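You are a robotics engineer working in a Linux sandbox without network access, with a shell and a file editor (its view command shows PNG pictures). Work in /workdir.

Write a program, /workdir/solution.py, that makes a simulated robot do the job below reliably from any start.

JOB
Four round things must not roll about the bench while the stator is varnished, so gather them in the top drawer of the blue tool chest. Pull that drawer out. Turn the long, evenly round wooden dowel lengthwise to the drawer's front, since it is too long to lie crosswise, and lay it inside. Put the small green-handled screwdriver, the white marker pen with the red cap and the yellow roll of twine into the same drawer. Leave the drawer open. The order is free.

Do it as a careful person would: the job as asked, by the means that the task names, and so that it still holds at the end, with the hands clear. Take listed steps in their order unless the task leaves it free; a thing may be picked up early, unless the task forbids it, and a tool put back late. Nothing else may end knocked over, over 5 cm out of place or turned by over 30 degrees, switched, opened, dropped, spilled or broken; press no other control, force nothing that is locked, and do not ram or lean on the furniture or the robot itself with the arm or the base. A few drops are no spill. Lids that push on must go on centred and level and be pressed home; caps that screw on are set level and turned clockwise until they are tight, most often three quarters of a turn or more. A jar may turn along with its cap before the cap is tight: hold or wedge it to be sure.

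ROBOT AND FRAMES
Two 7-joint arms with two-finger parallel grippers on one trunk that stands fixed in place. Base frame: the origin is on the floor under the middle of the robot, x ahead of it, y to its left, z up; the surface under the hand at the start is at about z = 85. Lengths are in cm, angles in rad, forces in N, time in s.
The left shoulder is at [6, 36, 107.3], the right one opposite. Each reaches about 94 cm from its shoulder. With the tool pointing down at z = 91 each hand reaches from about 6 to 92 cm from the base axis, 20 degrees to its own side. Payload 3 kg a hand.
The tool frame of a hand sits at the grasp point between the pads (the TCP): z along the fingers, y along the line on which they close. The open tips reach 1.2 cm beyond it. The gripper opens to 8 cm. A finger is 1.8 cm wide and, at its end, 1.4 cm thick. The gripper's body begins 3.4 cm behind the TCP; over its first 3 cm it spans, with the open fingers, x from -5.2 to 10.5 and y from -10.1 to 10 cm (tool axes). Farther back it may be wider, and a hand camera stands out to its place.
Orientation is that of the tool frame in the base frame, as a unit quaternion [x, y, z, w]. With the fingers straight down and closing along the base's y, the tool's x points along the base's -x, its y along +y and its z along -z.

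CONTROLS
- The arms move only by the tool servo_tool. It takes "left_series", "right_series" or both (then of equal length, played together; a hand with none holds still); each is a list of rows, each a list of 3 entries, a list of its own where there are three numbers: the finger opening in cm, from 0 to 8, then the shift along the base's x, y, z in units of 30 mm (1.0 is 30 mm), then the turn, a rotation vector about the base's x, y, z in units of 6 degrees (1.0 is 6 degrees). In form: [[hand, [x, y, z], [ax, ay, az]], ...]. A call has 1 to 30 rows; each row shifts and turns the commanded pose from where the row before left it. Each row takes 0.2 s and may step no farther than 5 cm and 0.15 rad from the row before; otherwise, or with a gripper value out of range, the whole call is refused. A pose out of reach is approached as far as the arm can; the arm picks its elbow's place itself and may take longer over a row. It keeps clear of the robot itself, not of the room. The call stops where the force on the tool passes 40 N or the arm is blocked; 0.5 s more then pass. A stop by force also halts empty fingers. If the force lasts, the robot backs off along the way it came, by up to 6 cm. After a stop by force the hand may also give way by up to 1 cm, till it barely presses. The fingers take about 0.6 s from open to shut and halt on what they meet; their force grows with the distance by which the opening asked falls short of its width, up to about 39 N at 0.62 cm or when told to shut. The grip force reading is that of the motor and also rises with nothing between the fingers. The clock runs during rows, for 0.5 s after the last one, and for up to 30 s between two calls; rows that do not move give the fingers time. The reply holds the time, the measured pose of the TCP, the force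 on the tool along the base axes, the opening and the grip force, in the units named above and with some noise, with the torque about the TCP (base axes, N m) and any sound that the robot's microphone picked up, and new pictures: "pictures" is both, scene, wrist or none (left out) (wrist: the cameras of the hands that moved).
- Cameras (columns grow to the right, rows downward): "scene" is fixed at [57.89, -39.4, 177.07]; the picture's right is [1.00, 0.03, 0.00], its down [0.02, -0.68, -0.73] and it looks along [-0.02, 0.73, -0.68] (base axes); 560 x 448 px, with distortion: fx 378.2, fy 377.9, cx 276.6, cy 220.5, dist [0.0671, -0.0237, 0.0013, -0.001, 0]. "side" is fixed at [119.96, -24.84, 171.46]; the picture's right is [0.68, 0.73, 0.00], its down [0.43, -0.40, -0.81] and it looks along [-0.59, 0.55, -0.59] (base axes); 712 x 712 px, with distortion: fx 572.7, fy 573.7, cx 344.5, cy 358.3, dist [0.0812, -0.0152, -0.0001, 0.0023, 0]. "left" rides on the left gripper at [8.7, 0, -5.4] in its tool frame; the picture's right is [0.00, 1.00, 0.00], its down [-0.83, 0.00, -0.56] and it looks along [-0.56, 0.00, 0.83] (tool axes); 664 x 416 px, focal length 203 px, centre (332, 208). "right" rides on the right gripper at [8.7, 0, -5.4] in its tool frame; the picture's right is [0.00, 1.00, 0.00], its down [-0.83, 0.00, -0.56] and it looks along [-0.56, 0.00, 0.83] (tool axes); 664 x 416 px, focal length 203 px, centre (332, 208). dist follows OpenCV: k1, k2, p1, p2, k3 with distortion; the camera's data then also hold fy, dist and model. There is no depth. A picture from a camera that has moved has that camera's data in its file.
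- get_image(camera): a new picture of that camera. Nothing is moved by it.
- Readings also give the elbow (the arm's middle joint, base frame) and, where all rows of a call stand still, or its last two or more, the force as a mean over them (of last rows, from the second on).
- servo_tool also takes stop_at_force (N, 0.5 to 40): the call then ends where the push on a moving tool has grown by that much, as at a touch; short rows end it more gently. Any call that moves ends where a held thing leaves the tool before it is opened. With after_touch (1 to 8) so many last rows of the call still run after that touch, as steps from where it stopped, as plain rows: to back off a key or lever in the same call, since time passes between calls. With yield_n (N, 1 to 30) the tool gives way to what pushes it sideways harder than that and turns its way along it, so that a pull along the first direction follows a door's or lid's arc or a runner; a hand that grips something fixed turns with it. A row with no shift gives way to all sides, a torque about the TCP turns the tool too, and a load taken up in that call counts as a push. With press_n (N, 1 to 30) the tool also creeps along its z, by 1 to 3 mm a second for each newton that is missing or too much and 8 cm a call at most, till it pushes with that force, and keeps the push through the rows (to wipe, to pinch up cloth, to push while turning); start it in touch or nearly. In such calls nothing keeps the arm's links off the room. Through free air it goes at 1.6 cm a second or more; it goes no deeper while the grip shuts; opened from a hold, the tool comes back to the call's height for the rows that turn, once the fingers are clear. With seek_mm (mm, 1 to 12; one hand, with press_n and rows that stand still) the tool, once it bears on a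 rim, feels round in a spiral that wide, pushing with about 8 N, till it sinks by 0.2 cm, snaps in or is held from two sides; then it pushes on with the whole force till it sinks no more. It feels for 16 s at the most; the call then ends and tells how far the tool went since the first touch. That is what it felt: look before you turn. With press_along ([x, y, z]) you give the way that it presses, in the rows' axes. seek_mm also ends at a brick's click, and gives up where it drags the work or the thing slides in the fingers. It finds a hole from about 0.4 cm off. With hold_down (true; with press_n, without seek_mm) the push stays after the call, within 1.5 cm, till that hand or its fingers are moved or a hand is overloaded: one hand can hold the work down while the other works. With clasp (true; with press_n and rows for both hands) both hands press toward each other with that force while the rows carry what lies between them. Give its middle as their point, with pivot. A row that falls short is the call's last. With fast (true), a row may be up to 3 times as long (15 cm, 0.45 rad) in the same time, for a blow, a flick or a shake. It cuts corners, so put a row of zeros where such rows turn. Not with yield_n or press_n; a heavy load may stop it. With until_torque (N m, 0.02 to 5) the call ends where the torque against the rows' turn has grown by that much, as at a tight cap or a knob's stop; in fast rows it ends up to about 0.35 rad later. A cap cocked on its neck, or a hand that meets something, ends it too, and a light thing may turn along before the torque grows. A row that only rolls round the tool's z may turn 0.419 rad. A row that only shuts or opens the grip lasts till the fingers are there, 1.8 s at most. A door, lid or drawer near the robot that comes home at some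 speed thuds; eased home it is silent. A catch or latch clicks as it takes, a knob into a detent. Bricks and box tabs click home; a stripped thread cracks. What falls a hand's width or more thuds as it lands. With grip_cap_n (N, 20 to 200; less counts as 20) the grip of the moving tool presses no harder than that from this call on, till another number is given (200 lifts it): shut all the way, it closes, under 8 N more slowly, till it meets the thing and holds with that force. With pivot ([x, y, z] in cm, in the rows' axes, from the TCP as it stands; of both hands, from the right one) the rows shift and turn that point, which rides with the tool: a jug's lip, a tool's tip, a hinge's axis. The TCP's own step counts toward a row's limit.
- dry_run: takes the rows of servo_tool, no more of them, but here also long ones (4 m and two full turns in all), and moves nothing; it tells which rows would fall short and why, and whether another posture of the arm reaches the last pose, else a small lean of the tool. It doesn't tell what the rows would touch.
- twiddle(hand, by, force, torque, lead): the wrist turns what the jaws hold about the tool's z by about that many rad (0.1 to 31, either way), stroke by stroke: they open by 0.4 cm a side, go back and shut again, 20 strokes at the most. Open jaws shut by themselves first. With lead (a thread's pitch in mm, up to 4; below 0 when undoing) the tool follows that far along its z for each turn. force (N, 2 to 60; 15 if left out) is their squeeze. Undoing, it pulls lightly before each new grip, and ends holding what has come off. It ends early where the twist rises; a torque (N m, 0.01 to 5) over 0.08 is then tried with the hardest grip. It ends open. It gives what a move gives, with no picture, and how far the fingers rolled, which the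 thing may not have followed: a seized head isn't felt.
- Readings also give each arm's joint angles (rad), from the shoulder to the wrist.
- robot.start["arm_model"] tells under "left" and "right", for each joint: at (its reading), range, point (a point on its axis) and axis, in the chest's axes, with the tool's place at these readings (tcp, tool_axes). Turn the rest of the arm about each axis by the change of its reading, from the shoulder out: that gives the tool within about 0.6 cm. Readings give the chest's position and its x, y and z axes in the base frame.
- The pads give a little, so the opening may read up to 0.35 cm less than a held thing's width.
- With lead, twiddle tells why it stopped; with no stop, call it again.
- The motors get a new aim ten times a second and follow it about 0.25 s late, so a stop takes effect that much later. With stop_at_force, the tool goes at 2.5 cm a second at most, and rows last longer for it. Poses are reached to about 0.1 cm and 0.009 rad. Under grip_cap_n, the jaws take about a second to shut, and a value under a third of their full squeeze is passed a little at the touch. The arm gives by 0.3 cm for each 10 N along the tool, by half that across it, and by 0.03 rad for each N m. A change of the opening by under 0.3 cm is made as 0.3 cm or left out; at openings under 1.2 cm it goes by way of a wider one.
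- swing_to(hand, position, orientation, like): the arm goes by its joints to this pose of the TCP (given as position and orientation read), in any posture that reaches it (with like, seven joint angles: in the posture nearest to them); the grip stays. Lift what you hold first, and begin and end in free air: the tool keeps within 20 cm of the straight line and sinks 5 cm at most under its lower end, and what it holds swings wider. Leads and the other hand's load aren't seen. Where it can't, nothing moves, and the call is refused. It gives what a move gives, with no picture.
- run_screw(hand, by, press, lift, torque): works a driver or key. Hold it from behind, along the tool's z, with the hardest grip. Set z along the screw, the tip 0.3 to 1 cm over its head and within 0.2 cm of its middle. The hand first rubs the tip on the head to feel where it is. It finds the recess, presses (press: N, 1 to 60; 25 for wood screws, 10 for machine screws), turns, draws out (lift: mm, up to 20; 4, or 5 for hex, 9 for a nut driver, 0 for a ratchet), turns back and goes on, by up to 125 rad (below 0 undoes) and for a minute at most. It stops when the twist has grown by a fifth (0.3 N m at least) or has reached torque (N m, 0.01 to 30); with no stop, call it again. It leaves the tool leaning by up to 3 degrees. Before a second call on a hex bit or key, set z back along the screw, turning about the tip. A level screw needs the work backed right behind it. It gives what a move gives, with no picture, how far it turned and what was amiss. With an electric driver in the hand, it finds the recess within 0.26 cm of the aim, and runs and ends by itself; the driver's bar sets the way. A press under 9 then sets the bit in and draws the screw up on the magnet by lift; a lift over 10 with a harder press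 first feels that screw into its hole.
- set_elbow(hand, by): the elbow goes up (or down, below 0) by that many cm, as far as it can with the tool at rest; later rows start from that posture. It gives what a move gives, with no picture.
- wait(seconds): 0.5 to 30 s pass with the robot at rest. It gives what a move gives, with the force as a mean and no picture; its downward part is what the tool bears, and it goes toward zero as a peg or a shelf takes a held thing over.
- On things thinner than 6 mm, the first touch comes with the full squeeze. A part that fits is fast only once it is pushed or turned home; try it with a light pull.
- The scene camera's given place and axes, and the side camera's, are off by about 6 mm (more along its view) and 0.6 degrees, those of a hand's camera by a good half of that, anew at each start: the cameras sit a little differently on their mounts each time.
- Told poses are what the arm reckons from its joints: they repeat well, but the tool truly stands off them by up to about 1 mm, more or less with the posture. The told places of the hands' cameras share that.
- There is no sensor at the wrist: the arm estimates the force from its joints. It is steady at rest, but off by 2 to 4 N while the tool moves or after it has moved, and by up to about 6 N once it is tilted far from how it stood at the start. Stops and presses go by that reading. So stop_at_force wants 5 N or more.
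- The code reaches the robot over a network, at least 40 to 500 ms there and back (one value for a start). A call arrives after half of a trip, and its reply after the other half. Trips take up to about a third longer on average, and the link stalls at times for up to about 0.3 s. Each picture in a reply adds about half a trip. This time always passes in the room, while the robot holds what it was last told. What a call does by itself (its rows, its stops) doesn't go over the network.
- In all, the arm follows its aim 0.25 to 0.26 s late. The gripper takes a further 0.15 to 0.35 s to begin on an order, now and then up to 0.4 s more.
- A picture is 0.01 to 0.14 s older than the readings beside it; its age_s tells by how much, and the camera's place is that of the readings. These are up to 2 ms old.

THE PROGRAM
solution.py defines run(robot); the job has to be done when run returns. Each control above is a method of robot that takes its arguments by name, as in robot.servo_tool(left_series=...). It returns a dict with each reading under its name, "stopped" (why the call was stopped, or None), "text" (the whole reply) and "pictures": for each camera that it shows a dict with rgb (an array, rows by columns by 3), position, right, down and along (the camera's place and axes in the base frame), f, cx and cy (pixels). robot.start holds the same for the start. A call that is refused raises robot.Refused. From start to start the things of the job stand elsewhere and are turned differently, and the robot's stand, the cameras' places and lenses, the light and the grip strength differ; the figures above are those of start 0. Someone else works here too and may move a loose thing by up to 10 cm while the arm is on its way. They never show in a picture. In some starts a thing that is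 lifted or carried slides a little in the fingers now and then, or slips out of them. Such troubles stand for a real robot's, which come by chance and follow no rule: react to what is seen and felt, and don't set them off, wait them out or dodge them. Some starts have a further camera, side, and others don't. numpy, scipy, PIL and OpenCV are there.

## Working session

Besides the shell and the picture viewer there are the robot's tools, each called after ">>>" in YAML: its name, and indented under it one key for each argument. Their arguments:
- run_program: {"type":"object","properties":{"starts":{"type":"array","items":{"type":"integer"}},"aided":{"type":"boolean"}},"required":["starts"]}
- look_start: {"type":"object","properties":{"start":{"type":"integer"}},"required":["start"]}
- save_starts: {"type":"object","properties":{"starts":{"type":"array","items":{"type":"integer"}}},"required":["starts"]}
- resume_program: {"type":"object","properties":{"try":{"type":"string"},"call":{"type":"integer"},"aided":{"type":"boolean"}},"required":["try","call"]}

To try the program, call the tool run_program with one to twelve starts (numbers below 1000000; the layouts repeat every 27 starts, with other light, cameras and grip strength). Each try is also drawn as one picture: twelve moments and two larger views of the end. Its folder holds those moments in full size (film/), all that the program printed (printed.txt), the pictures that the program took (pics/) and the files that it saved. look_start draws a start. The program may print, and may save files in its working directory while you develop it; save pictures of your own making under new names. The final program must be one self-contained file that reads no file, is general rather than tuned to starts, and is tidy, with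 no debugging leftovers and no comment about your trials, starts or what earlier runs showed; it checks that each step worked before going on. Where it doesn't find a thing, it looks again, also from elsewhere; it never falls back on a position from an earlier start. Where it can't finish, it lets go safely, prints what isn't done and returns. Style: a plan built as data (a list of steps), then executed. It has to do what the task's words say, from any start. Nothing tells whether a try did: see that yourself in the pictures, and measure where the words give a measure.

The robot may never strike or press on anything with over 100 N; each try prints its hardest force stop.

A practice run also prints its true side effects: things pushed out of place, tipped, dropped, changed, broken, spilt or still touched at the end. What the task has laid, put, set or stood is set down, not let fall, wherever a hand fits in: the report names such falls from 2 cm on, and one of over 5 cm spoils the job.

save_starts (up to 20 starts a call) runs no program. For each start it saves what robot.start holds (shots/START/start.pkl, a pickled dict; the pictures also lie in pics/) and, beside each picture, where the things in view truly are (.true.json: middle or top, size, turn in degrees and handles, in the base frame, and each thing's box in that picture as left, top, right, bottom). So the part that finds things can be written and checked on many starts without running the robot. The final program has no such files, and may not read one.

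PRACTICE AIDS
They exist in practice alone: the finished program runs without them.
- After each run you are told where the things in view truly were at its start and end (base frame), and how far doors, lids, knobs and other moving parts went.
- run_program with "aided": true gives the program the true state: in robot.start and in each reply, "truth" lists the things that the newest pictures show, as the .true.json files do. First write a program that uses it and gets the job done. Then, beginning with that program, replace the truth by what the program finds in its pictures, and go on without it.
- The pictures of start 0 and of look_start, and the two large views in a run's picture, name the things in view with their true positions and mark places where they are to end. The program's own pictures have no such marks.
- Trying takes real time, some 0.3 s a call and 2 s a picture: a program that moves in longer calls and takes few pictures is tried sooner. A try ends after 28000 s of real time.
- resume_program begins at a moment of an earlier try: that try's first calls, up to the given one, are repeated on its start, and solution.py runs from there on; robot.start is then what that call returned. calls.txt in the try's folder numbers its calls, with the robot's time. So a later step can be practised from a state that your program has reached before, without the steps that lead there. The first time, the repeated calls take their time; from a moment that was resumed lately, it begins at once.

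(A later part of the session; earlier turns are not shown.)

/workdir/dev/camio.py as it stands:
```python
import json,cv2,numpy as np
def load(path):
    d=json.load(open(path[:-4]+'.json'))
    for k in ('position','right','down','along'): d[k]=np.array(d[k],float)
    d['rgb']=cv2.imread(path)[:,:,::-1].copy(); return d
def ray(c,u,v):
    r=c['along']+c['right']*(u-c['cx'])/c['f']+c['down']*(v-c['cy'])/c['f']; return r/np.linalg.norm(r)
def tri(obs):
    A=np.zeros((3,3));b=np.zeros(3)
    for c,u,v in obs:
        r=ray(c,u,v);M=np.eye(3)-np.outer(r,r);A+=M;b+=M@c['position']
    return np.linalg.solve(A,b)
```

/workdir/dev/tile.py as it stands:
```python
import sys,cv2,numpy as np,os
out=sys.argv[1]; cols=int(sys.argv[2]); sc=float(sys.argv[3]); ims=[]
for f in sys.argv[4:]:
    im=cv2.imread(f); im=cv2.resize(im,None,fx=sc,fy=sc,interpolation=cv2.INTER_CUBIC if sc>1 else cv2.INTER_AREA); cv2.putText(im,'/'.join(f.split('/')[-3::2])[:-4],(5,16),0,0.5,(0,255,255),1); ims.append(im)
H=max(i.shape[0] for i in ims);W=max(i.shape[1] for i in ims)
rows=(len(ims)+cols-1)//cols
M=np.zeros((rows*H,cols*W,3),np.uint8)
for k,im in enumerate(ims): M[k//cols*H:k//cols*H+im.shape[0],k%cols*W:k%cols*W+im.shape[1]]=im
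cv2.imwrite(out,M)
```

```bash
cd /workdir/dev && cat p2_find.py; cat p9_debug.py; cat lg.sh elb.py
```

```text
# ---------------------------------------------------------------- finding things

def climb(score, steps, rounds=5):
    """The offsets, one for each step, that score best on ever finer lattices. score rates rows of offsets."""
    steps = np.array(steps, float)
    lattice = np.array(list(product(range(-2, 3), repeat=len(steps))))
    lattice = lattice[np.argsort(np.abs(lattice).sum(axis=1), kind="stable")]
    best = np.zeros(len(steps))
    for level in range(rounds):
        tries = best + lattice * steps * 0.55 ** level
        best = tries[np.argmax(score(tries))]
    return best


def overhead(views, colour, grid, z):
    """A map of the colour at height z, as the mean over the views that show each cell."""
    points = grid.points(z)
    total, count = np.zeros(grid.shape, np.float32), np.full(grid.shape, 1e-3, np.float32)
    for view in views:
        values, seen = view.sample(view.likeness(colour), points)
        total += values * seen
        count += seen
    return total / count


def best_matches(views, grid, z, stencil, count):
    """Places and angles where the stencil, a list of (colour, weight, level points), fits best."""
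    maps = {colour: overhead(views, colour, grid, z) for colour in {entry[0] for entry in stencil}}
    half = int(max(np.linalg.norm(points, axis=1).max() for _, _, points in stencil) / grid.cell) + 2
    angles = np.radians(np.arange(0, 360, 6))
    scores = np.zeros((len(angles),) + grid.shape, np.float32)
    for score, angle in zip(scores, angles):
        axes = np.array([heading(angle), heading(angle + np.pi / 2)]) @ grid.axes.T / grid.cell
        for colour, image in maps.items():
            kernel = np.zeros((2 * half + 1,) * 2, np.float32)
            for _, weight, points in (entry for entry in stencil if entry[0] == colour):
                np.add.at(kernel, tuple(np.round(points @ axes + half).astype(int).T), weight / len(points))
            score += cv2.filter2D(image, -1, kernel, borderType=cv2.BORDER_CONSTANT)
    best, matches = scores.max(axis=0), []
    for _ in range(count):
        cell = np.unravel_index(best.argmax(), best.shape)
        matches.append((grid.point(cell, z), angles[scores[:, cell[0], cell[1]].argmax()]))
        best[np.linalg.norm(grid.points(z) - matches[-1][0], axis=-1) < 5] = -9
    return matches


def patch(xs, ys):
    return np.array(list(product(xs, ys)), float)


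def seen_mean(views, colour, points_for):
    """Per row of points, the mean likeness where they are in view, and the largest share that one view shows."""
    total = count = share = 0
    for view in views:
        values, seen = view.sample(view.likeness(colour), points_for(view))
        total, count = total + (values * seen).sum(axis=1), count + seen.sum(axis=1)
        share = np.maximum(share, seen.mean(axis=1))
    return (total + 0.5) / (count + 1), share


@dataclass(frozen=True)
class Kind:
    """A round thing. Its parts are (from, to, radius, colour) along its axis, with ends that bulge by dome radii.

    grips is the stretch to hold it by, and give is how much it yields to the fingers.
    """
    name: str
    parts: tuple
    dome: float
    grips: tuple
    best_grip: float
    give: float = 0.0
    two_ended: bool = False

    @property
    def radius(self):
        return max(part[2] for part in self.parts)

    @property
    def half_length(self):
        return self.parts[-1][1]

    def radius_at(self, t):
        return max(r for lo, hi, r, _ in self.parts if lo - 0.6 <= t <= hi + 0.6)

    @lru_cache(maxsize=None)
    def skin(self):
        """Points on its surface, with z along its axis."""
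        return np.array([r * heading(angle) + t * UP for lo, hi, r, _ in self.parts
                         for t in np.linspace(lo, hi, int(hi - lo) + 2) for angle in np.radians(range(0, 360, 30))])


DOWEL = Kind("wooden dowel", ((-12.45, 12.45, 1.38, "wood"),), 0.5, (-5.0, 5.0), 0.0, two_ended=True)
TWINE = Kind("roll of twine", ((-3.9, 3.9, 2.75, "yellow"),), 0.0, (-1.5, 1.5), 0.0, give=0.6, two_ended=True)
MARKER = Kind("marker pen", ((-6.75, -6.0, 0.9, "red"), (-6.0, 2.0, 0.9, "white"), (2.1, 6.75, 0.93, "red")),
              0.2, (-4.0, 4.0), 0.3)
SCREWDRIVER = Kind("screwdriver", ((-9.15, -4.2, 1.05, "green"), (-4.2, -1.8, 0.75, "green"),
                                   (-1.8, 9.15, 0.25, None)), 0.7, (-7.5, -4.5), -5.5)


@dataclass(frozen=True, eq=False)
class Thing:
    """Where a thing of some kind is, and how well the pictures agreed with that."""
    kind: Kind
    middle: np.ndarray
    axis: np.ndarray
    fit: float = 0.0

    def at(self, t):
        return self.middle + t * self.axis

    def reversed(self):
        return replace(self, axis=-self.axis)

    def moved(self, shift, rotation):
        return replace(self, middle=shift + rotation @ self.middle, axis=rotation @ self.axis)

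    def skin(self):
        return self.middle + self.kind.skin() @ frame(self.axis, UP + 0.01).T

    def distance(self, points):
        """Signed distance from its surface."""
        offset = points - self.middle
        along = offset @ self.axis
        off_axis = np.linalg.norm(offset - along[..., None] * self.axis, axis=-1)
        flat = np.stack([along, off_axis], axis=-1)
        return np.min([box_distance(flat, ((lo, hi), (-r, r))) for lo, hi, r, _ in self.kind.parts], axis=0)

    def offset_from(self, other):
        """How far its ends are from those of another sighting."""
        tip = self.kind.half_length
        ways = (self, self.reversed()) if self.kind.two_ended else (self,)
        return min(max(np.linalg.norm(way.at(t) - other.at(t)) for t in (-tip, tip)) for way in ways)


def outline_points(view, middles, axes, layout, dome=0.0):
    """Points laid over a cylinder as the view shows it. Rows of layout: along, across, overhang of an end."""
    on_axis = middles[:, None] + layout[:, :1] * axes[:, None]
    rays = on_axis - view.position
    across = np.cross(axes[:, None], rays)
    depth = np.linalg.norm(across, axis=-1, keepdims=True)
    slant = np.abs((rays * axes[:, None]).sum(axis=-1, keepdims=True)) / depth
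    return on_axis + layout[:, 1:2] * across / depth + layout[:, 2:] * np.hypot(slant, dome) * axes[:, None]


def colour_fit(kind, views, middles, axes):
    """For each pose: how well the colours inside and just outside the outline agree, and the share in view."""
    coloured = [part for part in kind.parts if part[3]]
    fit, in_view, length = 0, 0, sum(hi - lo for lo, hi, _, _ in coloured)

    def mean(colour, layout):
        return seen_mean(views, colour, lambda view: outline_points(view, middles, axes, np.array(layout), kind.dome))

    for lo, hi, r, colour in coloured:
        along = np.linspace(lo + 0.25, hi - 0.25, int((hi - lo) / 0.8) + 2)
        inside, share = mean(colour, [(t, k * r, 0) for t in along for k in (-0.85, -0.55, 0.55, 0.85)])
        outside = 0.0
        if colour != "white":
            outside = mean(colour, [(t, k * (r + d), 0) for t in along for k in (-1, 1) for d in (0.15, 0.4, 0.7)])[0]
        fit = fit + (inside - outside) * (hi - lo) / length
        in_view = in_view + share * (hi - lo) / length
    for (lo, hi, r, colour), way in ((coloured[0], -1), (coloured[-1], 1)):
        end = (hi if way > 0 else lo) - way * kind.dome * r
        inside, outside = (mean(colour, [(end + sign * way * d, k * r, way * r * np.sqrt(1 - k * k))
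                                         for d in (0.1, 0.3, 0.55) for k in (-0.5, 0, 0.5)])[0] for sign in (-1, 1))
        fit = fit + 0.2 * (inside - outside)
    return fit / 1.4, in_view


def shaft_fit(kind, views, middles, axes):
    """For each pose: how clearly a thin line runs where the bare steel part should be."""
    lo, hi = kind.parts[-1][:2]
    along, across = np.linspace(lo + 0.5, hi - 0.5, 24), (-0.6, -0.45, -0.15, 0, 0.15, 0.45, 0.6)
    layout = np.array([(t, d, 0) for t in along for d in across])
    total, count = 0, 0
    for view in views:
        values, seen = view.sample(np.log(view.grey() + 20), outline_points(view, middles, axes, layout))
        values, seen = values.reshape(-1, 24, 7), seen.reshape(-1, 24, 7).all(axis=2)
        steps = [values[..., 2:5] - values[..., side].mean(axis=2, keepdims=True) for side in ([0, 1], [5, 6])]
        sums = [(step * seen[..., None]).sum(axis=1) for step in steps]
        total = total + np.sqrt(np.maximum(sums[0] * sums[1], 0)).mean(axis=1)
        count = count + seen.sum(axis=1)
    return np.tanh(total / (count + 6) / 0.2)


def refine(thing, views, moves):
    """Fit the thing to the views. moves are (shift, rotation vector) steps; turns are about its best grip."""
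    kind = thing.kind
    shifts, spins = (np.array([move[i] for move in moves], float) for i in (0, 1))

    def poses(offsets):
        axes = Rotation.from_rotvec(offsets @ spins).apply(thing.axis)
        return thing.at(kind.best_grip) + offsets @ shifts - kind.best_grip * axes, axes

    def score(offsets):
        fit, in_view = colour_fit(kind, views, *poses(offsets))
        fit = fit * np.minimum(1, in_view / 0.5)
        if kind.parts[-1][3] is None:
            fit = 0.85 * fit + 0.25 * shaft_fit(kind, views, *poses(offsets))
        return fit

    best = climb(score, np.ones(len(moves)))[None]
    middles, axes = poses(best)
    return Thing(kind, middles[0], axes[0], float(score(best)[0]))


def refine_lying(thing, views):
    none = np.zeros(3)
    spin = 0.9 / max(thing.kind.half_length, 6)
    return refine(thing, views, [(0.5 * thing.axis, none), (0.35 * np.cross(UP, thing.axis), none),
                                 (none, 0.6 * spin * UP)])


def find_thing(kind, views, grid, floor_z):
    """The best sighting of the thing lying at the height floor_z within the grid, however poor."""
    stencil = []
    for lo, hi, r, colour in kind.parts:
        if colour:
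            along = np.arange(lo + 0.2, hi, 0.25)
            stencil.append((colour, hi - lo, patch(along, np.linspace(-0.7 * r, 0.7 * r, 5))))
            stencil.append((colour, (lo - hi) * (0.2 if colour == "white" else 1),
                            patch(along, [k * (r + d) for k in (-1, 1) for d in (0.7, 1.1, 1.5)])))
    coloured = [part for part in kind.parts if part[3]]
    pivot = (coloured[0][0] + coloured[-1][1]) / 2
    for (lo, hi, r, colour), way in ((coloured[0], -1), (coloured[-1], 1)):
        beyond = (hi if way > 0 else lo) + way * np.array([1.2, 1.6, 2.0])
        stencil.append((colour, -2.0, patch(beyond, np.linspace(-0.7 * r, 0.7 * r, 5))))
    stencil = [(colour, weight, points - [pivot, 0]) for colour, weight, points in stencil]
    sightings = []
    for place, angle in best_matches(views, grid, floor_z + kind.radius, stencil, 3):
        for offset in (0, np.pi / 2) if kind is TWINE else (0,) if kind.two_ended else (0, np.pi):
            axis = heading(angle + offset)
            sightings.append(refine_lying(Thing(kind, place - pivot * axis, axis), views))
    return refine_lying(max(sightings, key=lambda thing: thing.fit), views)


@dataclass(frozen=True, eq=False)
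class Chest:
    """The tool chest. Its own axes: out of its front, along the front, up; from the foot of the front's middle."""
    origin: np.ndarray
    angle: float
    drawn: float = 0.0
    fit: float = 0.0

    HALF_WIDTH, DEPTH, HEIGHT, RIM = 24.5, 22.5, 30.0, 0.8
    PULL_REACH, PULL_HALF_WIDTH, PULL_TOP, PULL_HEIGHT, PULL_SPACING = 3.75, 19.8, 25.8, 2.45, 5.6
    TRAVEL, PANEL, PANEL_TOP, FLOOR, INNER_HALF_WIDTH, INNER_DEPTH = 17.5, 1.8, 26.1, 22.0, 21.0, 20.0

    @property
    def axes(self):
        return turn(UP, self.angle)

    @property
    def out(self):
        return heading(self.angle)

    @property
    def side(self):
        return heading(self.angle + np.pi / 2)

    @property
    def front_wall(self):
        return self.drawn - self.PANEL

    @property
    def floor_z(self):
        return self.origin[2] + self.FLOOR

    def world(self, *point):
        return self.origin + self.axes @ np.array(point, float)

    def local(self, points):
        return (points - self.origin) @ self.axes

    def boxes(self):
        """Its solid parts in its own axes, the top drawer's floor last."""
        wide, inner, pull, low = self.HALF_WIDTH, self.INNER_HALF_WIDTH, self.PULL_HALF_WIDTH, self.FLOOR - 1.8
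        back = self.front_wall - self.INNER_DEPTH
        return [((-self.DEPTH, 0), (-wide, wide), (self.PANEL_TOP, self.HEIGHT)),
                ((-self.DEPTH, back), (-wide, wide), (0, self.HEIGHT)),
                ((-self.DEPTH, 0), (inner, wide), (0, self.HEIGHT)),
                ((-self.DEPTH, 0), (-wide, -inner), (0, self.HEIGHT)),
                ((-self.DEPTH, self.PULL_REACH), (-wide, wide), (0, low)),
                ((self.front_wall, self.drawn), (-23, 23), (low, self.PANEL_TOP)),
                ((self.drawn, self.drawn + self.PULL_REACH), (-pull, pull), (low + 3, self.PULL_TOP)),
                ((back, self.drawn), (inner, 23), (low, self.PANEL_TOP - 0.5)),
                ((back, self.drawn), (-23, -inner), (low, self.PANEL_TOP - 0.5)),
                ((back, self.drawn), (-23, 23), (low, self.FLOOR))]

    def distance(self, points, floor=True):
        """Signed distance from the chest and its top drawer, with or without the drawer's floor."""
        local = self.local(points)
        return np.min([box_distance(local, box) for box in self.boxes()[:None if floor else -1]], axis=0)

    def holds(self, thing):
        ends = self.local(np.array([thing.at(way * thing.kind.half_length) for way in (-1, 1)]))
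        return bool((np.abs(ends[:, 1]) < self.INNER_HALF_WIDTH + 1).all() and (ends[:, 0] < self.front_wall + 1).all())


def fit_chest(chest, views, marks, steps):
    """Shift and turn the chest till its marks, (colour, weight, points in its own axes), agree with the views."""
    def score(offsets):
        turns = Rotation.from_rotvec((chest.angle + offsets[:, 2:]) * UP).as_matrix()
        origins = chest.origin + offsets[:, :2] @ chest.axes.T[:2]
        total = 0
        for colour, weight, points in marks:
            placed = origins[:, None] + np.einsum("nij,pj->npi", turns, np.array(points, float))
            total = total + weight * seen_mean(views, colour, lambda view: placed)[0]
        return total / sum(weight for _, weight, _ in marks if weight > 0)

    best = climb(score, steps, 6)
    return replace(chest, origin=chest.world(best[0], best[1], 0), angle=chest.angle + best[2],
                   fit=float(score(best[None])[0]))


def find_chest(views, seen_from):
    """Roughly where the chest is: a dark top in a blue rim, with its front toward seen_from."""
    c = Chest
    half_depth, across = c.DEPTH / 2 - c.RIM / 2, c.HALF_WIDTH - c.RIM / 2
    rim = np.vstack([patch((-half_depth, half_depth), np.linspace(-across, across, 40)),
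                     patch(np.linspace(-half_depth, half_depth, 25), (-across, across))])
    mat = patch(np.linspace(2 - half_depth, half_depth - 2, 10), np.linspace(2 - across, across - 2, 20))
    stencil = [("blue", 1.0, rim), ("dark", 1.0, mat), ("blue", -1.0, mat)]
    marks = [(colour, weight, [(x - c.DEPTH / 2, y, c.HEIGHT) for x, y in points]) for colour, weight, points in stencil]
    pulls = [(c.PULL_REACH - 0.4, y, c.PULL_TOP - 0.5 - k * c.PULL_SPACING) for y in range(-18, 19, 3) for k in range(3)]
    sightings = []
    for place, angle in best_matches(views, Grid((65, 20), (65, 100), 1.0), BENCH_Z + c.HEIGHT, stencil, 3):
        facing = angle if heading(angle) @ (seen_from - place) > 0 else angle + np.pi
        guess = Chest(at_height(place + heading(facing) * c.DEPTH / 2, BENCH_Z), facing)
        guess = fit_chest(guess, views, marks, (1.0, 1.0, 0.035))
        in_front = [view for view in views if guess.local(view.position)[0] > 10] or views
        sightings.append(fit_chest(guess, in_front, marks + [("metal", 0.7, pulls), ("blue", -0.7, pulls)],
                                   (0.01, 0.01, 0.001)))
    return max(sightings, key=lambda chest: chest.fit)


def measure_chest(chest, views):
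    """The chest's exact place, from the edges of its blue rim and front in views from above and in front."""
    c = Chest
    across, deep, high = np.linspace(-21, 21, 29), np.linspace(3 - c.DEPTH, -1, 12), range(4, 29, 2)
    for reach, steps in ((2.0, (0.8, 1.5, 0.025)), (0.6, (0.2, 0.3, 0.006))):
        marks = []
        for way in (1, -1):
            widths = way * reach * np.array([0.1, 0.3, 0.55, 1.0])
            sides = [k * (c.HALF_WIDTH - d) for d in widths for k in (-1, 1)]
            marks += [("blue", way, [(d - c.RIM, y, c.HEIGHT) for d in widths for y in across]),
                      ("blue", way / 2, [(x, y, c.HEIGHT) for y in sides for x in deep]),
                      ("blue", way / 2, [(0, y, z) for y in sides for z in high])]
        chest = fit_chest(chest, views, marks, steps)
    return chest


def measure_drawer(chest, views):
    """The chest with how far its top drawer is out, from the blue top edge of the drawer's front."""
    drawn = np.arange(3.0, Chest.TRAVEL + 2, 0.1)
    marks = [(1.0, -0.9 + np.array([-0.6, -0.3, 0, 0.3, 0.6])), (-0.5, np.array([0.3, 0.6, 0.9])),
             (-0.5, -Chest.PANEL - np.array([0.3, 0.6, 0.9]))]
    score = 0
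    for weight, offsets in marks:
        points = np.array([chest.world(d, y, Chest.PANEL_TOP - 0.1) for d in offsets for y in range(-18, 19, 2)])
        placed = points + drawn[:, None, None] * chest.out
        score = score + weight * seen_mean(views, "blue", lambda view: placed)[0]
    return replace(chest, drawn=float(drawn[score > score.max() - 0.03].mean()) if score.max() > 0.4 else 0.0)



# ---- debug
import time as _time, pickle as _pickle, traceback as _tb, json as _json
np.set_printoptions(precision=2, suppress=True, linewidth=200)
_LOG = open("log.txt", "w")
_NAMES = {DOWEL: 'wooden dowel', TWINE: 'lacing twine roll', MARKER: 'marker pen', SCREWDRIVER: 'small screwdriver'}
_T = {}
_N = [0]; _K = [0]; _P = {}
_JOB = [None]
def _log(*a):
    print(*a, file=_LOG); _LOG.flush()
def _truth(o):
    tr = o.get('truth') if isinstance(o, dict) else None
    if tr:
        for t in (tr['things'] if isinstance(tr, dict) else tr): _T[t['name']] = t
def _err(th):
    s = '%s %s yaw%.0f f%.2f' % (th.kind.name[:6], th.middle, np.degrees(bearing(th.axis)), th.fit)
    t = _T.get(_NAMES[th.kind])
    if t:
        a = np.radians(t['yaw'] + (90 if th.kind is TWINE else 0)); d = heading(a); e = th.middle - t['centre']
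        da = np.degrees(bearing(th.axis) - a); p = 180 if th.kind.two_ended else 360; da = (da + p / 2) % p - p / 2
        s += ' err(%.1f %.1f %.1f %.0f)' % (e @ d, e @ np.cross(UP, d), e[2], da)
    return s
def _fmt(v):
    if isinstance(v, Thing): return _err(v)
    if isinstance(v, Chest):
        s = 'chest %s %.2f drawn %.2f f%.2f' % (v.origin, np.degrees(v.angle), v.drawn, v.fit)
        if 'h0' in _T: s += ' err %s' % (v.local(_T['h0']) - [3.4, 0, 24.2])
        return s
    if isinstance(v, Grasp): return 'Grasp(t%.1f way%d p%.0f r%.0f k%.0f play%.1f run%.0f)' % (v.along, v.way, *np.degrees([v.pitch, v.roll, v.skew]), v.play, v.run_up)
    if isinstance(v, Pose):
        c = _JOB[0].chest if _JOB[0] else None
        return 'P%s%s z%s x%.0f' % (v.position, c.local(v.position) if c else '', v.axes[:, 2], np.degrees(bearing(v.axes[:, 0])))
    if isinstance(v, Kind): return v.name
    if isinstance(v, (tuple, list)): return '(' + ', '.join(_fmt(x) for x in v) + ')'
    return str(v)
class _Proxy:
    def __init__(s, r): s._r = r; s.start = r.start; s.Refused = r.Refused; _truth(r.start); d = _T.get('top tool chest drawer'); (d and _T.update(h0=np.array(d['handles'][0])))
    def __getattr__(s, n):
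        f = getattr(s._r, n)
        def g(**kw):
            o = f(**kw); _N[0] += 1; _truth(o)
            if n == 'servo_tool' and 'left_series' in kw:
                c = _JOB[0].chest if _JOB[0] else None; p = np.array(o['left_position'])
                _log('  #%d t%.0f n%d %s p%s%s F%s gap%.2f/%.0f q%s e%s %s' % (_N[0], o['time_s'], len(kw['left_series']), {k[:5]: v for k, v in kw.items() if k != 'left_series'} or '', p, c.local(p) if c else '', np.round(o['left_contact_force'], 0), o['left_finger_gap'], o['left_grip_force'], np.round(o['left_joint angles'], 1), np.round(o['left_elbow']), (o['stopped'] or '').replace('the force on the tool changed by as much as was asked', 'TOUCH')[:110]), *[v for k, v in o.items() if 'reach' in k], *[l for l in o['text'].split('\n') if 'sound' in l.lower() or 'heard' in l.lower()])
            elif n == 'get_image':
                if kw['camera'] == 'left': _K[0] += 1
                j = _JOB[0]; h = j.held if j else None; t = _T.get(_NAMES[h.kind]) if h else None
                _log('  #%d pic k%d' % (_N[0], _K[0]))
                if t: _log('  TRUE inhand k%d' % _K[0], (np.array(t['centre']) - j.arm.pose.position) @ j.arm.pose.axes, {k: v for k, v in t.items() if k not in ('name', 'centre', 'box', 'size', 'handles', 'kind')})
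                for nm, t in _T.items():
                    if nm in _NAMES.values():
                        if nm in _P and np.linalg.norm(np.array(t['centre']) - _P[nm]) > 0.45 and not (h and _NAMES[h.kind] == nm): _log('  TRUE moved', nm, _P[nm], '->', np.array(t['centre']), t['yaw'])
                        _P[nm] = np.array(t['centre'])
            elif n != 'servo_tool': _log('  #%d' % _N[0], n, 't%.0f' % o['time_s'], o['left_position'], 'gap', o['left_finger_gap'], np.round(o['left_joint angles'], 1), np.round(o['left_elbow']), o['stopped'] or '', *[l for l in o['text'].split('\n') if 'sound' in l.lower() or 'heard' in l.lower()])
            return o
        return g
def _trace(owner, name, result=True):
    f = getattr(owner, name) if owner else globals()[name]
    def g(*a, **k):
        t = _time.process_time()
        if owner is Job: _JOB[0] = a[0]; _log('>', name, _fmt([x for x in a[1:] if isinstance(x, (Kind, Pose, Thing))]))
        try: r = f(*a, **k)
        except Trouble as e: _log('! %s: %s' % (name, e)); raise
        if result: _log('<', name, _fmt(r), '[%.1fs]' % (_time.process_time() - t))
        return r
    setattr(owner, name, g) if owner else globals().__setitem__(name, g)
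for _n in ('calibrate', 'find_chest', 'measure_chest', 'measure_drawer', 'find_thing'): _trace(None, _n)
for _n in [n for n in vars(Job) if callable(getattr(Job, n)) and not n.startswith('_') and n not in ('planner',) and not n.startswith('is_')]: _trace(Job, _n, False)
for _n in ('grasp', 'bench_path'): _trace(Planner, _n)
_rf = refine
def refine(thing, views, moves, *a, **k):
    import sys
    r = _rf(thing, views, moves, *a, **k)
    fr = sys._getframe(1); names = [fr.f_code.co_name, fr.f_back.f_code.co_name]
    if 'find_thing' not in names and '<listcomp>' not in names: _log('< refine', names, _fmt(r), 'moved %.2f' % r.offset_from(thing), ('inhand %s %s <- %s %s' % (_JOB[0].arm.pose.take(r).middle, _JOB[0].arm.pose.take(r).axis, _JOB[0].held.middle, _JOB[0].held.axis)) if _JOB[0].held else '')
    return r
_dp = Planner.drawer_paths
def _drawer_paths(self, held, *a, **k):
    t = _time.process_time()
    for c, p in _dp(self, held, *a, **k):
        th = p[0].carry(held)
        _log('  place cost %.2f at %s ang %.0f n%d [%.1fs]' % (c, self.chest.local(th.middle), np.degrees(wrap(bearing(th.axis) - self.chest.angle)), len(p), _time.process_time() - t)); yield c, p
    _log('  no more places [%.1fs]' % (_time.process_time() - t))
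Planner.drawer_paths = _drawer_paths
_run = run
def run(robot):
    try: _run(_Proxy(robot))
    except Exception:
        _log(_tb.format_exc()); print('CRASH')
    j = _JOB[0]
    if j is not None and j.relief is not None:
        cv2.imwrite('relief.png', cv2.applyColorMap(np.uint8(np.sqrt(j.relief.heights / 32) * 255), cv2.COLORMAP_TURBO))
        np.savez_compressed('state.npz', heights=j.relief.heights, err=j.arm.mounting_error, origin=j.chest.origin, angle=j.chest.angle)

PLAN[:] = [replace(s, action=(getattr(Job, s.action.__name__) if hasattr(s.action, '__name__') else partial(Job.stow, **s.action.keywords))) for s in PLAN]
#!/bin/bash
# key lines of a log
grep -v '^  #\|^> look_at_chest\|^> sight\|^> pick\|^> lay\|^> inspect\|^> look_at_load\|place cost\|f0.[01][0-9] err' /workdir/runs/$1/log.txt | sed "s/\['refine_lying', //; s/'\]//; s/ \[[0-9.]*s\]$//" | cut -c1-${2:-170}
import sys,re,glob,numpy as np
for f in sorted(glob.glob(f'/workdir/runs/{sys.argv[1]}*/log.txt')):
    stage=None; res={}
    for l in open(f):
        if l.startswith('> ') and l.split()[1] in('survey','measure','open_drawer','pick','lay','inspect_drawer'): stage=l.split()[1]
        m=re.search(r" p\[([^]]*)\].* q\[([^]]*)\] e\[([^]]*)\]",l)
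        if m:
            e=np.array(m[3].split(),float); q=np.array(m[2].split(),float)
            if stage not in res or e[2]<res[stage][2]: res[stage]=e
    print(f.split('/')[3],{k:tuple(int(x) for x in v) for k,v in res.items()})
```

```bash
cd /workdir/dev && ls ../runs | tail -30 | tr '\n' ' '; for s in 5 8 11 3; do f=$(ls -d ../runs/010_start$s 2>/dev/null); [ -n "$f" ] && echo == $s && sed -n '/^> open_drawer/,/^> inspect_drawer/p' $f/log.txt | cut -c1-230; done
```

```text
005_start4 005_start49 005_start7 005_start74 006_start0 006_start13 006_start21 006_start7 007_start21 008_start10 008_start15 008_start17 008_start2 008_start21 008_start24 008_start4 008_start7 009_start15 010_start1 010_start10 010_start11 010_start12 010_start14 010_start15 010_start17 010_start3 010_start5 010_start6 010_start8 010_start9 == 5
> open_drawer ()
  #36 t80 n30  p[ 61.27  54.53 109.58][ 9.78  0.07 24.58] F[-0. -1.  0.] gap4.20/0 q[-1.8 -1.5  1.5  2.5 -0.1 -0.2  0. ] e[ 22.   8. 109.] 
  #37 t81 n1  p[ 62.58  56.63 109.63][ 7.31  0.09 24.63] F[ 0. -2.  1.] gap4.20/0 q[-1.9 -1.5  1.5  2.5 -0.1 -0.2  0. ] e[ 25.   9. 109.] 
  #38 t84 n11 {'stop_': 8} p[ 64.6   60.16 109.56][ 3.24 -0.02 24.56] F[-1. -2.  2.] gap4.20/0 q[-2.1 -1.5  1.5  2.4 -0.1 -0.3  0. ] e[ 28.  12. 109.] 
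  #39 t85 n3  p[ 64.6   60.15 109.61][ 3.25 -0.02 24.61] F[ 0. -1.  5.] gap2.40/36 q[-2.1 -1.5  1.5  2.4 -0.1 -0.3  0. ] e[ 28.  12. 109.] 
  #40 t92 n30 {'stop_': 25, 'yield': 8} p[ 57.01  47.58 109.62][17.94  0.05 24.62] F[3. 1. 5.] gap2.40/36 q[-1.6 -1.5  1.5  2.7 -0.1 -0.1  0. ] e[ 14.   4. 109.] 
  #41 t93 n4 {'stop_': 25, 'yield': 8} p[ 55.93  45.82 109.63][20.    0.05 24.63] F[ 4. -0.  4.] gap2.40/36 q[-1.5 -1.5  1.5  2.7 -0.1 -0.   0. ] e[ 11.   4. 109.] 
  #42 t96 n14 {'stop_': 8} p[ 55.52  45.12 109.62][20.81  0.06 24.62] F[3. 0. 2.] gap2.40/36 q[-1.4 -1.5  1.5  2.7 -0.1  0.   0. ] e[ 10.   4. 109.] stopped in row 10 (left hand): TOUCH; the commanded pose now lies on the row's li
  #43 t98 n3  p[ 55.42  45.15 109.51][20.84 -0.04 24.51] F[ 0. -1.  1.] gap4.20/0 q[-1.4 -1.5  1.5  2.7 -0.1  0.   0. ] e[ 10.   4. 109.] 
> leave ()
  #44 t99 n3  p[ 52.79  40.9  109.59][25.84 -0.07 24.59] F[-0.  1.  1.] gap4.20/0 q[-1.2 -1.5  1.5  2.8 -0.1  0.2  0. ] e[  4.   4. 110.] 
  #45 t102 n9  p[ 63.19  41.01 123.  ][20.32  8.75 38.  ] F[-0. -1.  1.] gap4.20/0 q[-1.5 -1.3  1.3  2.4 -0.2  0.2 -0.2] e[ 13.   6. 117.] 
  #46 t108 n23  p[ 63.17  41.05 122.93][20.3   8.71 37.93] F[0. 0. 0.] gap4.20/0 q[-1.4  0.2  1.4  1.6 -0.2  1.5 -0.5] e[ 15.  42. 138.] 
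  #47 t111 n8  p[ 39.8   47.8  137.97][ 26.72 -14.75  52.97] F[-0. -2.  0.] gap4.20/0 q[-1.4 -0.6  0.6  1.7  0.4  2.  -0.8] e[  8.  22. 137.] 
  #48 set_elbow t113 [39.83, 47.88, 137.95] gap 4.2 [-0.5 -0.5  0.1  1.7  0.1  1.9 -0.4] [  0.  32. 139.] 
  #49 swing_to t114 [39.85, 47.78, 137.92] gap 4.2 [-0.1 -0.5 -0.1  1.7 -0.1  1.9 -0.3] [ -1.  36. 139.] 
> inspect_drawer ()
== 8
> open_drawer ()
  #36 t83 n30  p[ 61.33  59.82 109.55][ 9.82  0.11 24.55] F[ 2. -1. -5.] gap4.20/0 q[-2.1 -1.7  1.3  2.4 -0.8 -0.4  0.8] e[ 28.  12. 105.] 
  #37 t84 n1  p[ 62.67  61.95 109.5 ][ 7.3   0.14 24.5 ] F[ 3. -1. -4.] gap4.20/0 q[-2.1 -1.7  1.3  2.4 -0.7 -0.4  0.7] e[ 30.  14. 105.] 
  #38 t87 n11 {'stop_': 8} p[ 64.58  65.53 109.65][ 3.25 -0.09 24.65] F[ 2. -1. -4.] gap4.20/0 q[-2.2 -1.6  1.4  2.3 -0.5 -0.4  0.5] e[ 32.  16. 106.] 
  #39 t90 n3  p[ 64.6   65.53 109.53][ 3.24 -0.08 24.53] F[ 1. -2. -7.] gap2.40/37 q[-2.2 -1.6  1.4  2.3 -0.5 -0.4  0.5] e[ 32.  16. 106.] 
  #40 t97 n30 {'stop_': 25, 'yield': 8} p[ 56.95  52.92 109.53][17.99 -0.04 24.53] F[11.  1. -9.] gap2.40/37 q[-1.7 -1.6  1.4  2.6 -0.6 -0.2  0.4] e[ 19.   6. 108.] 
  #41 t98 n4 {'stop_': 25, 'yield': 8} p[ 55.97  51.23 109.55][19.94  0.   24.55] F[ 8.  1. -7.] gap2.38/37 q[-1.7 -1.6  1.4  2.7 -0.6 -0.2  0.4] e[ 17.   5. 109.] 
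  #42 t101 n14 {'stop_': 8} p[ 55.53  50.54 109.54][20.76 -0.01 24.54] F[ 7.  2. -3.] gap2.38/37 q[-1.6 -1.6  1.4  2.7 -0.6 -0.2  0.4] e[ 16.   5. 109.] stopped in row 9 (left hand): TOUCH; the commanded pose now lies on the row's
  #43 t103 n3  p[ 55.34  50.62 109.63][20.79 -0.22 24.63] F[ 3. -0. -3.] gap4.18/0 q[-1.6 -1.6  1.4  2.7 -0.6 -0.2  0.4] e[ 16.   5. 109.] 
> leave ()
  #44 t105 n3  p[ 52.84  46.37 109.58][25.72 -0.14 24.58] F[ 4.  0. -4.] gap4.18/0 q[-1.4 -1.5  1.4  2.8 -0.6 -0.   0.4] e[  9.   4. 111.] 
  #45 t107 n9  p[ 63.95  47.68 123.02][18.82  8.66 38.02] F[ 2. -0. -5.] gap4.18/0 q[-1.7 -1.2  1.2  2.3 -0.6  0.1  0.2] e[ 17.   8. 121.] 
  #46 t112 n23  p[ 63.98  47.64 123.07][18.84  8.71 38.07] F[-2. -1.  2.] gap4.18/0 q[-1.1  0.2  1.   1.5 -0.2  1.5 -0.6] e[ 17.  42. 138.] 
  #47 t116 n12  p[ 22.43  34.33 142.96][ 51.83 -19.83  57.96] F[-0. -1. -1.] gap4.18/0 q[-1.1 -1.   0.3  1.8  0.3  2.3 -0.7] e[ -2.  15. 131.] 
  #48 set_elbow t118 [22.41, 34.38, 143.0] gap 4.18 [-0.3 -0.9  0.1  1.8  0.1  2.2 -0.2] [-12.  29. 134.] 
  #49 swing_to t119 [22.45, 34.38, 143.05] gap 4.18 [ 0.1 -0.9  0.   1.8  0.   2.2  0.1] [-12.  37. 134.] 
> inspect_drawer ()
== 11
> open_drawer ()
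  #36 t74 n30  p[ 66.44  54.51 109.5 ][ 9.69 -0.07 24.5 ] F[ 8. -1. -0.] gap4.21/0 q[-2.  -1.4  1.4  2.2 -1.2 -0.   0.9] e[ 25.  10. 114.] 
  #37 t75 n1  p[ 67.81  56.59 109.6 ][ 7.2   0.02 24.6 ] F[ 8. -1. -0.] gap4.21/0 q[-2.  -1.4  1.4  2.2 -1.2 -0.1  1. ] e[ 27.  12. 113.] 
  #38 t78 n10 {'stop_': 8} p[ 69.79  59.95 109.58][ 3.3  -0.04 24.58] F[ 7. -0.  0.] gap4.21/0 q[-2.2 -1.5  1.4  2.1 -1.1 -0.1  1. ] e[ 30.  15. 112.] 
  #39 t79 n3  p[ 69.8   60.04 109.65][ 3.22 -0.08 24.65] F[ 6. -2.  4.] gap2.39/34 q[-2.2 -1.5  1.4  2.1 -1.1 -0.1  1. ] e[ 30.  15. 111.] 
  #40 t86 n30 {'stop_': 25, 'yield': 8} p[ 62.26  47.61 109.64][17.76 -0.05 24.64] F[9. 5. 3.] gap2.39/34 q[-1.7 -1.3  1.4  2.4 -1.1  0.2  0.8] e[ 17.   7. 118.] 
  #41 t87 n4 {'stop_': 25, 'yield': 8} p[ 61.26  45.89 109.63][19.75 -0.01 24.63] F[9. 4. 3.] gap2.39/34 q[-1.6 -1.3  1.4  2.4 -1.1  0.2  0.8] e[ 15.   7. 118.] 
  #42 t90 n14 {'stop_': 8} p[ 60.72  45.03 109.63][20.76 -0.02 24.63] F[8. 2. 2.] gap2.39/34 q[-1.6 -1.2  1.4  2.4 -1.1  0.2  0.8] e[ 14.   6. 119.] stopped in row 11 (left hand): TOUCH; the commanded pose now lies on the row's li
  #43 t92 n3  p[ 60.82  44.97 109.54][20.76  0.09 24.54] F[ 8. -0. -0.] gap4.19/0 q[-1.6 -1.2  1.4  2.4 -1.1  0.2  0.8] e[ 14.   7. 119.] 
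> leave ()
  #44 t93 n3  p[ 58.25  40.61 109.63][25.82  0.16 24.63] F[ 8.  0. -1.] gap4.19/0 q[-1.4 -1.2  1.4  2.5 -1.   0.4  0.7] e[  8.   6. 121.] 
  #45 t95 n8  p[ 62.9   40.33 122.92][23.64  4.28 37.92] F[ 7. -2. -3.] gap4.19/0 q[-1.4 -1.   1.2  2.3 -1.   0.5  0.4] e[ 10.  10. 127.] 
  #46 t100 n23  p[ 62.86  40.32 122.98][23.67  4.25 37.98] F[-0.  1. -0.] gap4.19/0 q[-0.9  0.   0.9  1.6 -0.   1.5 -0.6] e[ 15.  37. 139.] 
  #47 t103 n9  p[ 30.65  46.82 135.28][ 34.87 -26.64  50.28] F[ 2. -1. -0.] gap4.19/0 q[-1.  -0.8  0.3  2.   0.2  1.9 -0.8] e[ -1.  20. 135.] 
  #48 set_elbow t104 [30.69, 46.79, 135.28] gap 4.19 [-0.9 -0.8  0.2  2.   0.2  1.9 -0.7] [ -3.  22. 135.] 
  #49 swing_to t106 [30.62, 46.84, 135.29] gap 4.19 [-0.  -0.8 -0.2  2.  -0.1  1.9 -0.2] [-10.  37. 136.] 
> inspect_drawer ()
== 3
> open_drawer ()
  #36 t80 n30  p[ 66.23  59.72 109.63][ 9.86  0.09 24.63] F[ 7.  2. -5.] gap4.20/0 q[-1.1  0.2  0.9  2.2 -2.2  1.2  0.8] e[ 17.  43. 137.] 
  #37 t81 n1  p[ 67.5   61.9  109.59][ 7.34  0.05 24.59] F[ 8.  2. -7.] gap4.20/0 q[-1.1  0.3  0.9  2.2 -2.2  1.2  0.8] e[ 18.  45. 136.] 
  #38 t84 n11 {'stop_': 8} p[ 69.62  65.51 109.49][ 3.15 -0.01 24.49] F[ 5.  2. -5.] gap4.20/0 q[-1.1  0.4  0.8  2.1 -2.3  1.2  0.8] e[ 19.  47. 135.] 
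  #39 t86 n3  p[ 69.62  65.4  109.64][ 3.25  0.05 24.64] F[ 6.  3. -1.] gap2.40/23 q[-1.1  0.4  0.8  2.1 -2.3  1.2  0.8] e[ 19.  47. 135.] 
  #40 t93 n30 {'stop_': 25, 'yield': 8} p[ 62.01  52.8  109.64][17.97  0.06 24.64] F[13.  1. -2.] gap2.40/23 q[-1.   0.   0.9  2.4 -2.   1.2  0.9] e[ 14.  36. 139.] 
  #41 t94 n4 {'stop_': 25, 'yield': 8} p[ 60.95  51.07 109.64][19.99  0.05 24.64] F[12.  2. -4.] gap2.40/23 q[-1.  -0.   0.9  2.4 -2.   1.2  0.9] e[ 13.  35. 139.] 
  #42 t97 n14 {'stop_': 8} p[ 60.54  50.42 109.62][20.76  0.04 24.62] F[10. -1. -4.] gap2.40/23 q[-0.9 -0.1  0.9  2.4 -2.   1.2  0.9] e[ 13.  34. 139.] stopped in row 9 (left hand): TOUCH; the commanded pose now lies on the row's 
  #43 t99 n3  p[ 60.54  50.42 109.62][20.76  0.04 24.62] F[ 6.  0. -6.] gap4.20/0 q[-0.9 -0.1  0.9  2.4 -2.   1.2  0.9] e[ 13.  34. 139.] 
> leave ()
  #44 t100 n3  p[ 57.82  46.21 109.52][25.77 -0.11 24.52] F[ 6.  2. -5.] gap4.20/0 q[-0.9 -0.2  1.   2.5 -1.8  1.2  0.9] e[ 10.  31. 139.] 
  #45 t102 n8  p[ 63.79  46.46 123.08][22.47  4.87 38.08] F[ 6.  2. -6.] gap4.20/0 q[-0.9 -0.2  0.9  2.2 -1.7  1.   0.6] e[  9.  30. 139.] 
  #46 t107 n23  p[ 63.84  46.42 123.17][22.48  4.93 38.17] F[-0.  1. -2.] gap4.20/0 q[-0.6  0.1  0.5  1.5 -0.1  1.5 -0.7] e[ 17.  39. 138.] 
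  #47 t110 n11  p[ 26.45  40.61 141.84][ 46.81 -24.05  56.84] F[ 1.  1. -4.] gap4.20/0 q[-0.8 -0.8  0.2  1.8  0.2  2.1 -0.5] e[ -6.  23. 135.] 
  #48 set_elbow t111 [26.5, 40.64, 141.9] gap 4.2 [-0.5 -0.8  0.1  1.8  0.1  2.1 -0.4] [ -8.  27. 135.] 
  #49 swing_to t113 [26.53, 40.63, 142.06] gap 4.2 [ 0.  -0.8 -0.1  1.8 -0.1  2.1 -0.1] [-10.  37. 135.] 
> inspect_drawer ()
```

```bash
cd /workdir/dev && cat t7.py; cat lib.py; nproc
```

```text
from lib import *
arm=Arm(FakeRobot,'left')
for st in map(int,sys.argv[1:]) if len(sys.argv)>1 else range(27):
    T=truth(st); chest=true_chest(T); rel=synth_relief(chest)
    if any(n not in T for n in NAMES.values()): print(st,'missing'); continue
    things={k:true_thing(k,T) for k in SPOTS}; print('layout',st)
    for k in SPOTS:
        t=time.time(); P=Planner(arm,chest,rel,[v for v in things.values() if v.kind is not k],[])
        try:
            g,direct=P.grasp(things[k],85.); path,held=P.grasp_path(things[k],g,85.); s='  %-6s %s %.2f '%(k.name[:6],fg(g),P.grasp_cost(things[k],g,85.))
            if not direct:
                p=P.bench_path(held,things[k].middle); things[k]=p[0].carry(held); s+=' REGRASP %s '%things[k].middle
                g,direct=P.grasp(things[k],85.); path,held=P.grasp_path(things[k],g,85.); s+=fg(g)
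            c,p=next(P.drawer_paths(held)); th=things[k]=p[0].carry(held)
            print(s,'-> %.2f %s ang %.0f n%d [%.1fs]'%(c,chest.local(th.middle)[:2],np.degrees(wrap(bearing(th.axis)-chest.angle)),len(p),time.time()-t))
        except (Trouble,StopIteration) as e: print('  ',k.name,'FAIL',repr(e),'[%.1fs]'%(time.time()-t))
import glob,json,re,time,sys,pickle,os
import camio
exec(open('/workdir/dev/clean.py').read())
np.set_printoptions(precision=2,suppress=True,linewidth=170)
NAMES={DOWEL:'wooden dowel',TWINE:'lacing twine roll',MARKER:'marker pen',SCREWDRIVER:'small screwdriver'}
def truth(start):
    T={}
    for f in glob.glob(f'/workdir/shots/{start%27}/pics/*.true.json'):
        for t in json.load(open(f))['things']: T[t['name']]=t
    return T
def true_thing(kind,T):
    t=T[NAMES[kind]]; return Thing(kind,at_height(t['centre'],85+kind.radius),heading(np.radians(t['yaw']+(90 if kind is TWINE else 0))),1)
def true_chest(T,drawn=17.5):
    h=np.array(T['top tool chest drawer']['handles'][0]); a=np.radians(-121)
    return Chest(at_height(h-3.4*heading(a),85),a,drawn)
class FakeRobot:
    start={'left_position':[30,40,130],'left_orientation':[0,1,0,0],'left_finger_gap':8}
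def synth_relief(chest):
    r=Relief.__new__(Relief); r.grid=Grid((60,10),(45,70),0.5); r.field=None
    P=r.grid.points(0); off=chest.origin+3.4*chest.out-[69.9,60,85]
    h=np.zeros(r.grid.shape)
    h[np.linalg.norm(P-off-[49.9,-4.3,0],axis=-1)<4.6]=13
    h[np.linalg.norm(P-off-[56,-27,0],axis=-1)<10]=21
    d=np.abs(P-off-[66,-6,0]); h[(d[...,0]<7)&(d[...,1]<2.8)]=1.5
    r.heights=h; return r
def fg(v): return 'Grasp(t%.1f way%d p%.0f r%.0f k%.0f play%.1f run%.0f)' % (v.along, v.way, *np.degrees([v.pitch, v.roll, v.skew]), v.play, v.run_up)
2
```

```bash
cd /workdir/dev && cat > fits.py <<'E'
import sys,re,glob,collections,numpy as np
R=collections.defaultdict(list)
for p in sys.argv[1:]:
  for f in sorted(glob.glob(f'/workdir/runs/{p}*/log.txt')):
    stage=None
    for l in open(f):
        if l.startswith('> ') and l.split()[1] in('survey','inspect_drawer','sight_near'): stage=l.split()[1]
        m=re.match(r"< find_thing (\w+) .*? f(-?[\d.]+) err\(([^)]*)\)",l)
        if m:
            e=np.array(m[3].split(),float); ok=np.linalg.norm(e[:3])<2.5
            R[stage,m[1],ok].append(float(m[2]))
        m=re.match(r"< refine \['refine_lying', '(\w+)'\] (\w+) .*? f(-?[\d.]+) err\(([^)]*)\)",l)
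        if m:
            e=np.array(m[4].split(),float); ok=np.linalg.norm(e[:3])<2.5
            R['hover',m[2],ok].append(float(m[3]))
for k in sorted(R): v=np.sort(R[k]); print(k,len(v),'low',v[:4],'high',v[-3:])
E
python fits.py 008 010
```

```text
('hover', 'marker', np.False_) 4 low [0.12 0.18 0.21 0.25] high [0.18 0.21 0.25]
('hover', 'marker', np.True_) 19 low [0.69 0.7  0.71 0.72] high [0.84 0.84 0.88]
('hover', 'roll', np.True_) 39 low [0.43 0.45 0.46 0.47] high [0.75 0.75 0.75]
('hover', 'screwd', np.True_) 23 low [0.75 0.78 0.78 0.79] high [0.9  0.91 0.91]
('hover', 'wooden', np.True_) 19 low [0.61 0.61 0.65 0.65] high [0.84 0.85 0.85]
('inspect_drawer', 'marker', np.False_) 39 low [0.03 0.04 0.04 0.04] high [0.28 0.42 0.43]
('inspect_drawer', 'marker', np.True_) 63 low [0.69 0.7  0.7  0.7 ] high [0.8  0.8  0.81]
('inspect_drawer', 'roll', np.False_) 69 low [0. 0. 0. 0.] high [0.06 0.07 0.15]
('inspect_drawer', 'roll', np.True_) 33 low [0.64 0.66 0.69 0.7 ] high [0.77 0.78 0.78]
('inspect_drawer', 'screwd', np.False_) 20 low [0.2  0.21 0.21 0.21] high [0.25 0.26 0.26]
('inspect_drawer', 'screwd', np.True_) 82 low [0.88 0.89 0.91 0.91] high [0.96 0.97 0.98]
('inspect_drawer', 'wooden', np.False_) 69 low [0. 0. 0. 0.] high [0.06 0.06 0.07]
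('inspect_drawer', 'wooden', np.True_) 33 low [0.73 0.75 0.77 0.78] high [0.87 0.87 0.87]
('sight_near', 'marker', np.True_) 23 low [0.78 0.78 0.8  0.8 ] high [0.86 0.87 0.87]
('sight_near', 'roll', np.True_) 48 low [0.64 0.65 0.65 0.65] high [0.75 0.75 0.77]
('sight_near', 'screwd', np.True_) 23 low [0.66 0.72 0.73 0.74] high [0.88 0.88 0.9 ]
('sight_near', 'wooden', np.True_) 19 low [0.77 0.77 0.78 0.8 ] high [0.86 0.87 0.87]
('survey', 'marker', np.True_) 20 low [0.78 0.79 0.8  0.8 ] high [0.83 0.84 0.85]
('survey', 'roll', np.True_) 20 low [0.66 0.67 0.67 0.68] high [0.75 0.75 0.76]
('survey', 'screwd', np.True_) 20 low [0.66 0.69 0.71 0.72] high [0.88 0.89 0.9 ]
('survey', 'wooden', np.True_) 20 low [0.7  0.71 0.71 0.71] high [0.82 0.82 0.83]
```

```bash
cd /workdir/runs && grep -n "find_thing marker.* f0\.4[0-9] " 008*/log.txt 010*/log.txt | cut -c1-200; f=$(grep -l "find_thing marker.* f0\.4[0-9] " 008*/log.txt 010*/log.txt | head -1); n=$(grep -n "find_thing marker.* f0\.4[0-9] " $f | head -1 | cut -d: -f1); sed -n "$((n-8)),$((n+3))p" $f | cut -c1-180; cat ../dev/pk.sh
```

```text
010_start10/log.txt:135:< find_thing marker [ 50.36  51.06 107.93] yaw36 f0.43 err(19.2 -27.6 22.0 -99) [0.6s]
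010_start14/log.txt:141:< find_thing marker [ 52.04  50.09 107.93] yaw28 f0.42 err(1.2 -33.9 22.0 -145) [0.6s]
> look_at_chest ()
  #78 t184 n2  p[ 60.57  57.31 124.99][  8.94 -12.99  39.99] F[-1. -1. -0.] gap8.01/0 q[-0.2  0.1 -0.2  1.5  0.   1.6  0.6] e[ 17.  40. 138.] 
  #79 pic k25
  TRUE moved small screwdriver [ 59.5  61.7 108.1] -> [ 59.1  62.  108. ] 59.0
  #80 t186 n3  p[ 68.82  49.17 124.04][11.62 -1.71 39.04] F[-2. -2. -1.] gap8.01/0 q[-0.1  0.3 -0.1  1.2  0.   1.6  0.8] e[ 23.  39. 135.] 
  #81 pic k26
< measure_drawer chest [76.31 58.22 85.  ] 238.74 drawn 17.75 f0.54 err [0.08 0.46 0.  ] [0.1s]
< find_thing screwd [ 59.03  62.06 108.05] yaw58 f0.95 err(0.0 0.1 0.0 -1) [1.0s]
< find_thing marker [ 50.36  51.06 107.93] yaw36 f0.43 err(19.2 -27.6 22.0 -99) [0.6s]
< find_thing roll o [ 64.27  70.28 109.75] yaw13 f0.00 err(-28.1 40.1 22.0 39) [0.4s]
< find_thing wooden [ 59.56  70.4  108.38] yaw-3 f0.00 err(32.6 30.6 22.1 -61) [0.5s]
> stow ()
#!/bin/bash
# pk.sh run cols scale k1 k2 ... : tile the k-th left pictures
run=$1; cols=$2; sc=$3; shift 3; F=($(ls /workdir/runs/$run/pics/*_left.png)); L=""
for k in "$@"; do L="$L ${F[$k]}"; done; python /workdir/dev/tile.py /workdir/view/a.png $cols $sc $L
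```

```bash
cd /workdir/dev && ./pk.sh 010_start10 2 1 25 26 && ls /workdir/runs/010_start10/pics | head -8
```

```text
000_left.json
000_left.png
000_right.json
000_right.png
000_scene.json
000_scene.png
000_side.json
000_side.png
```

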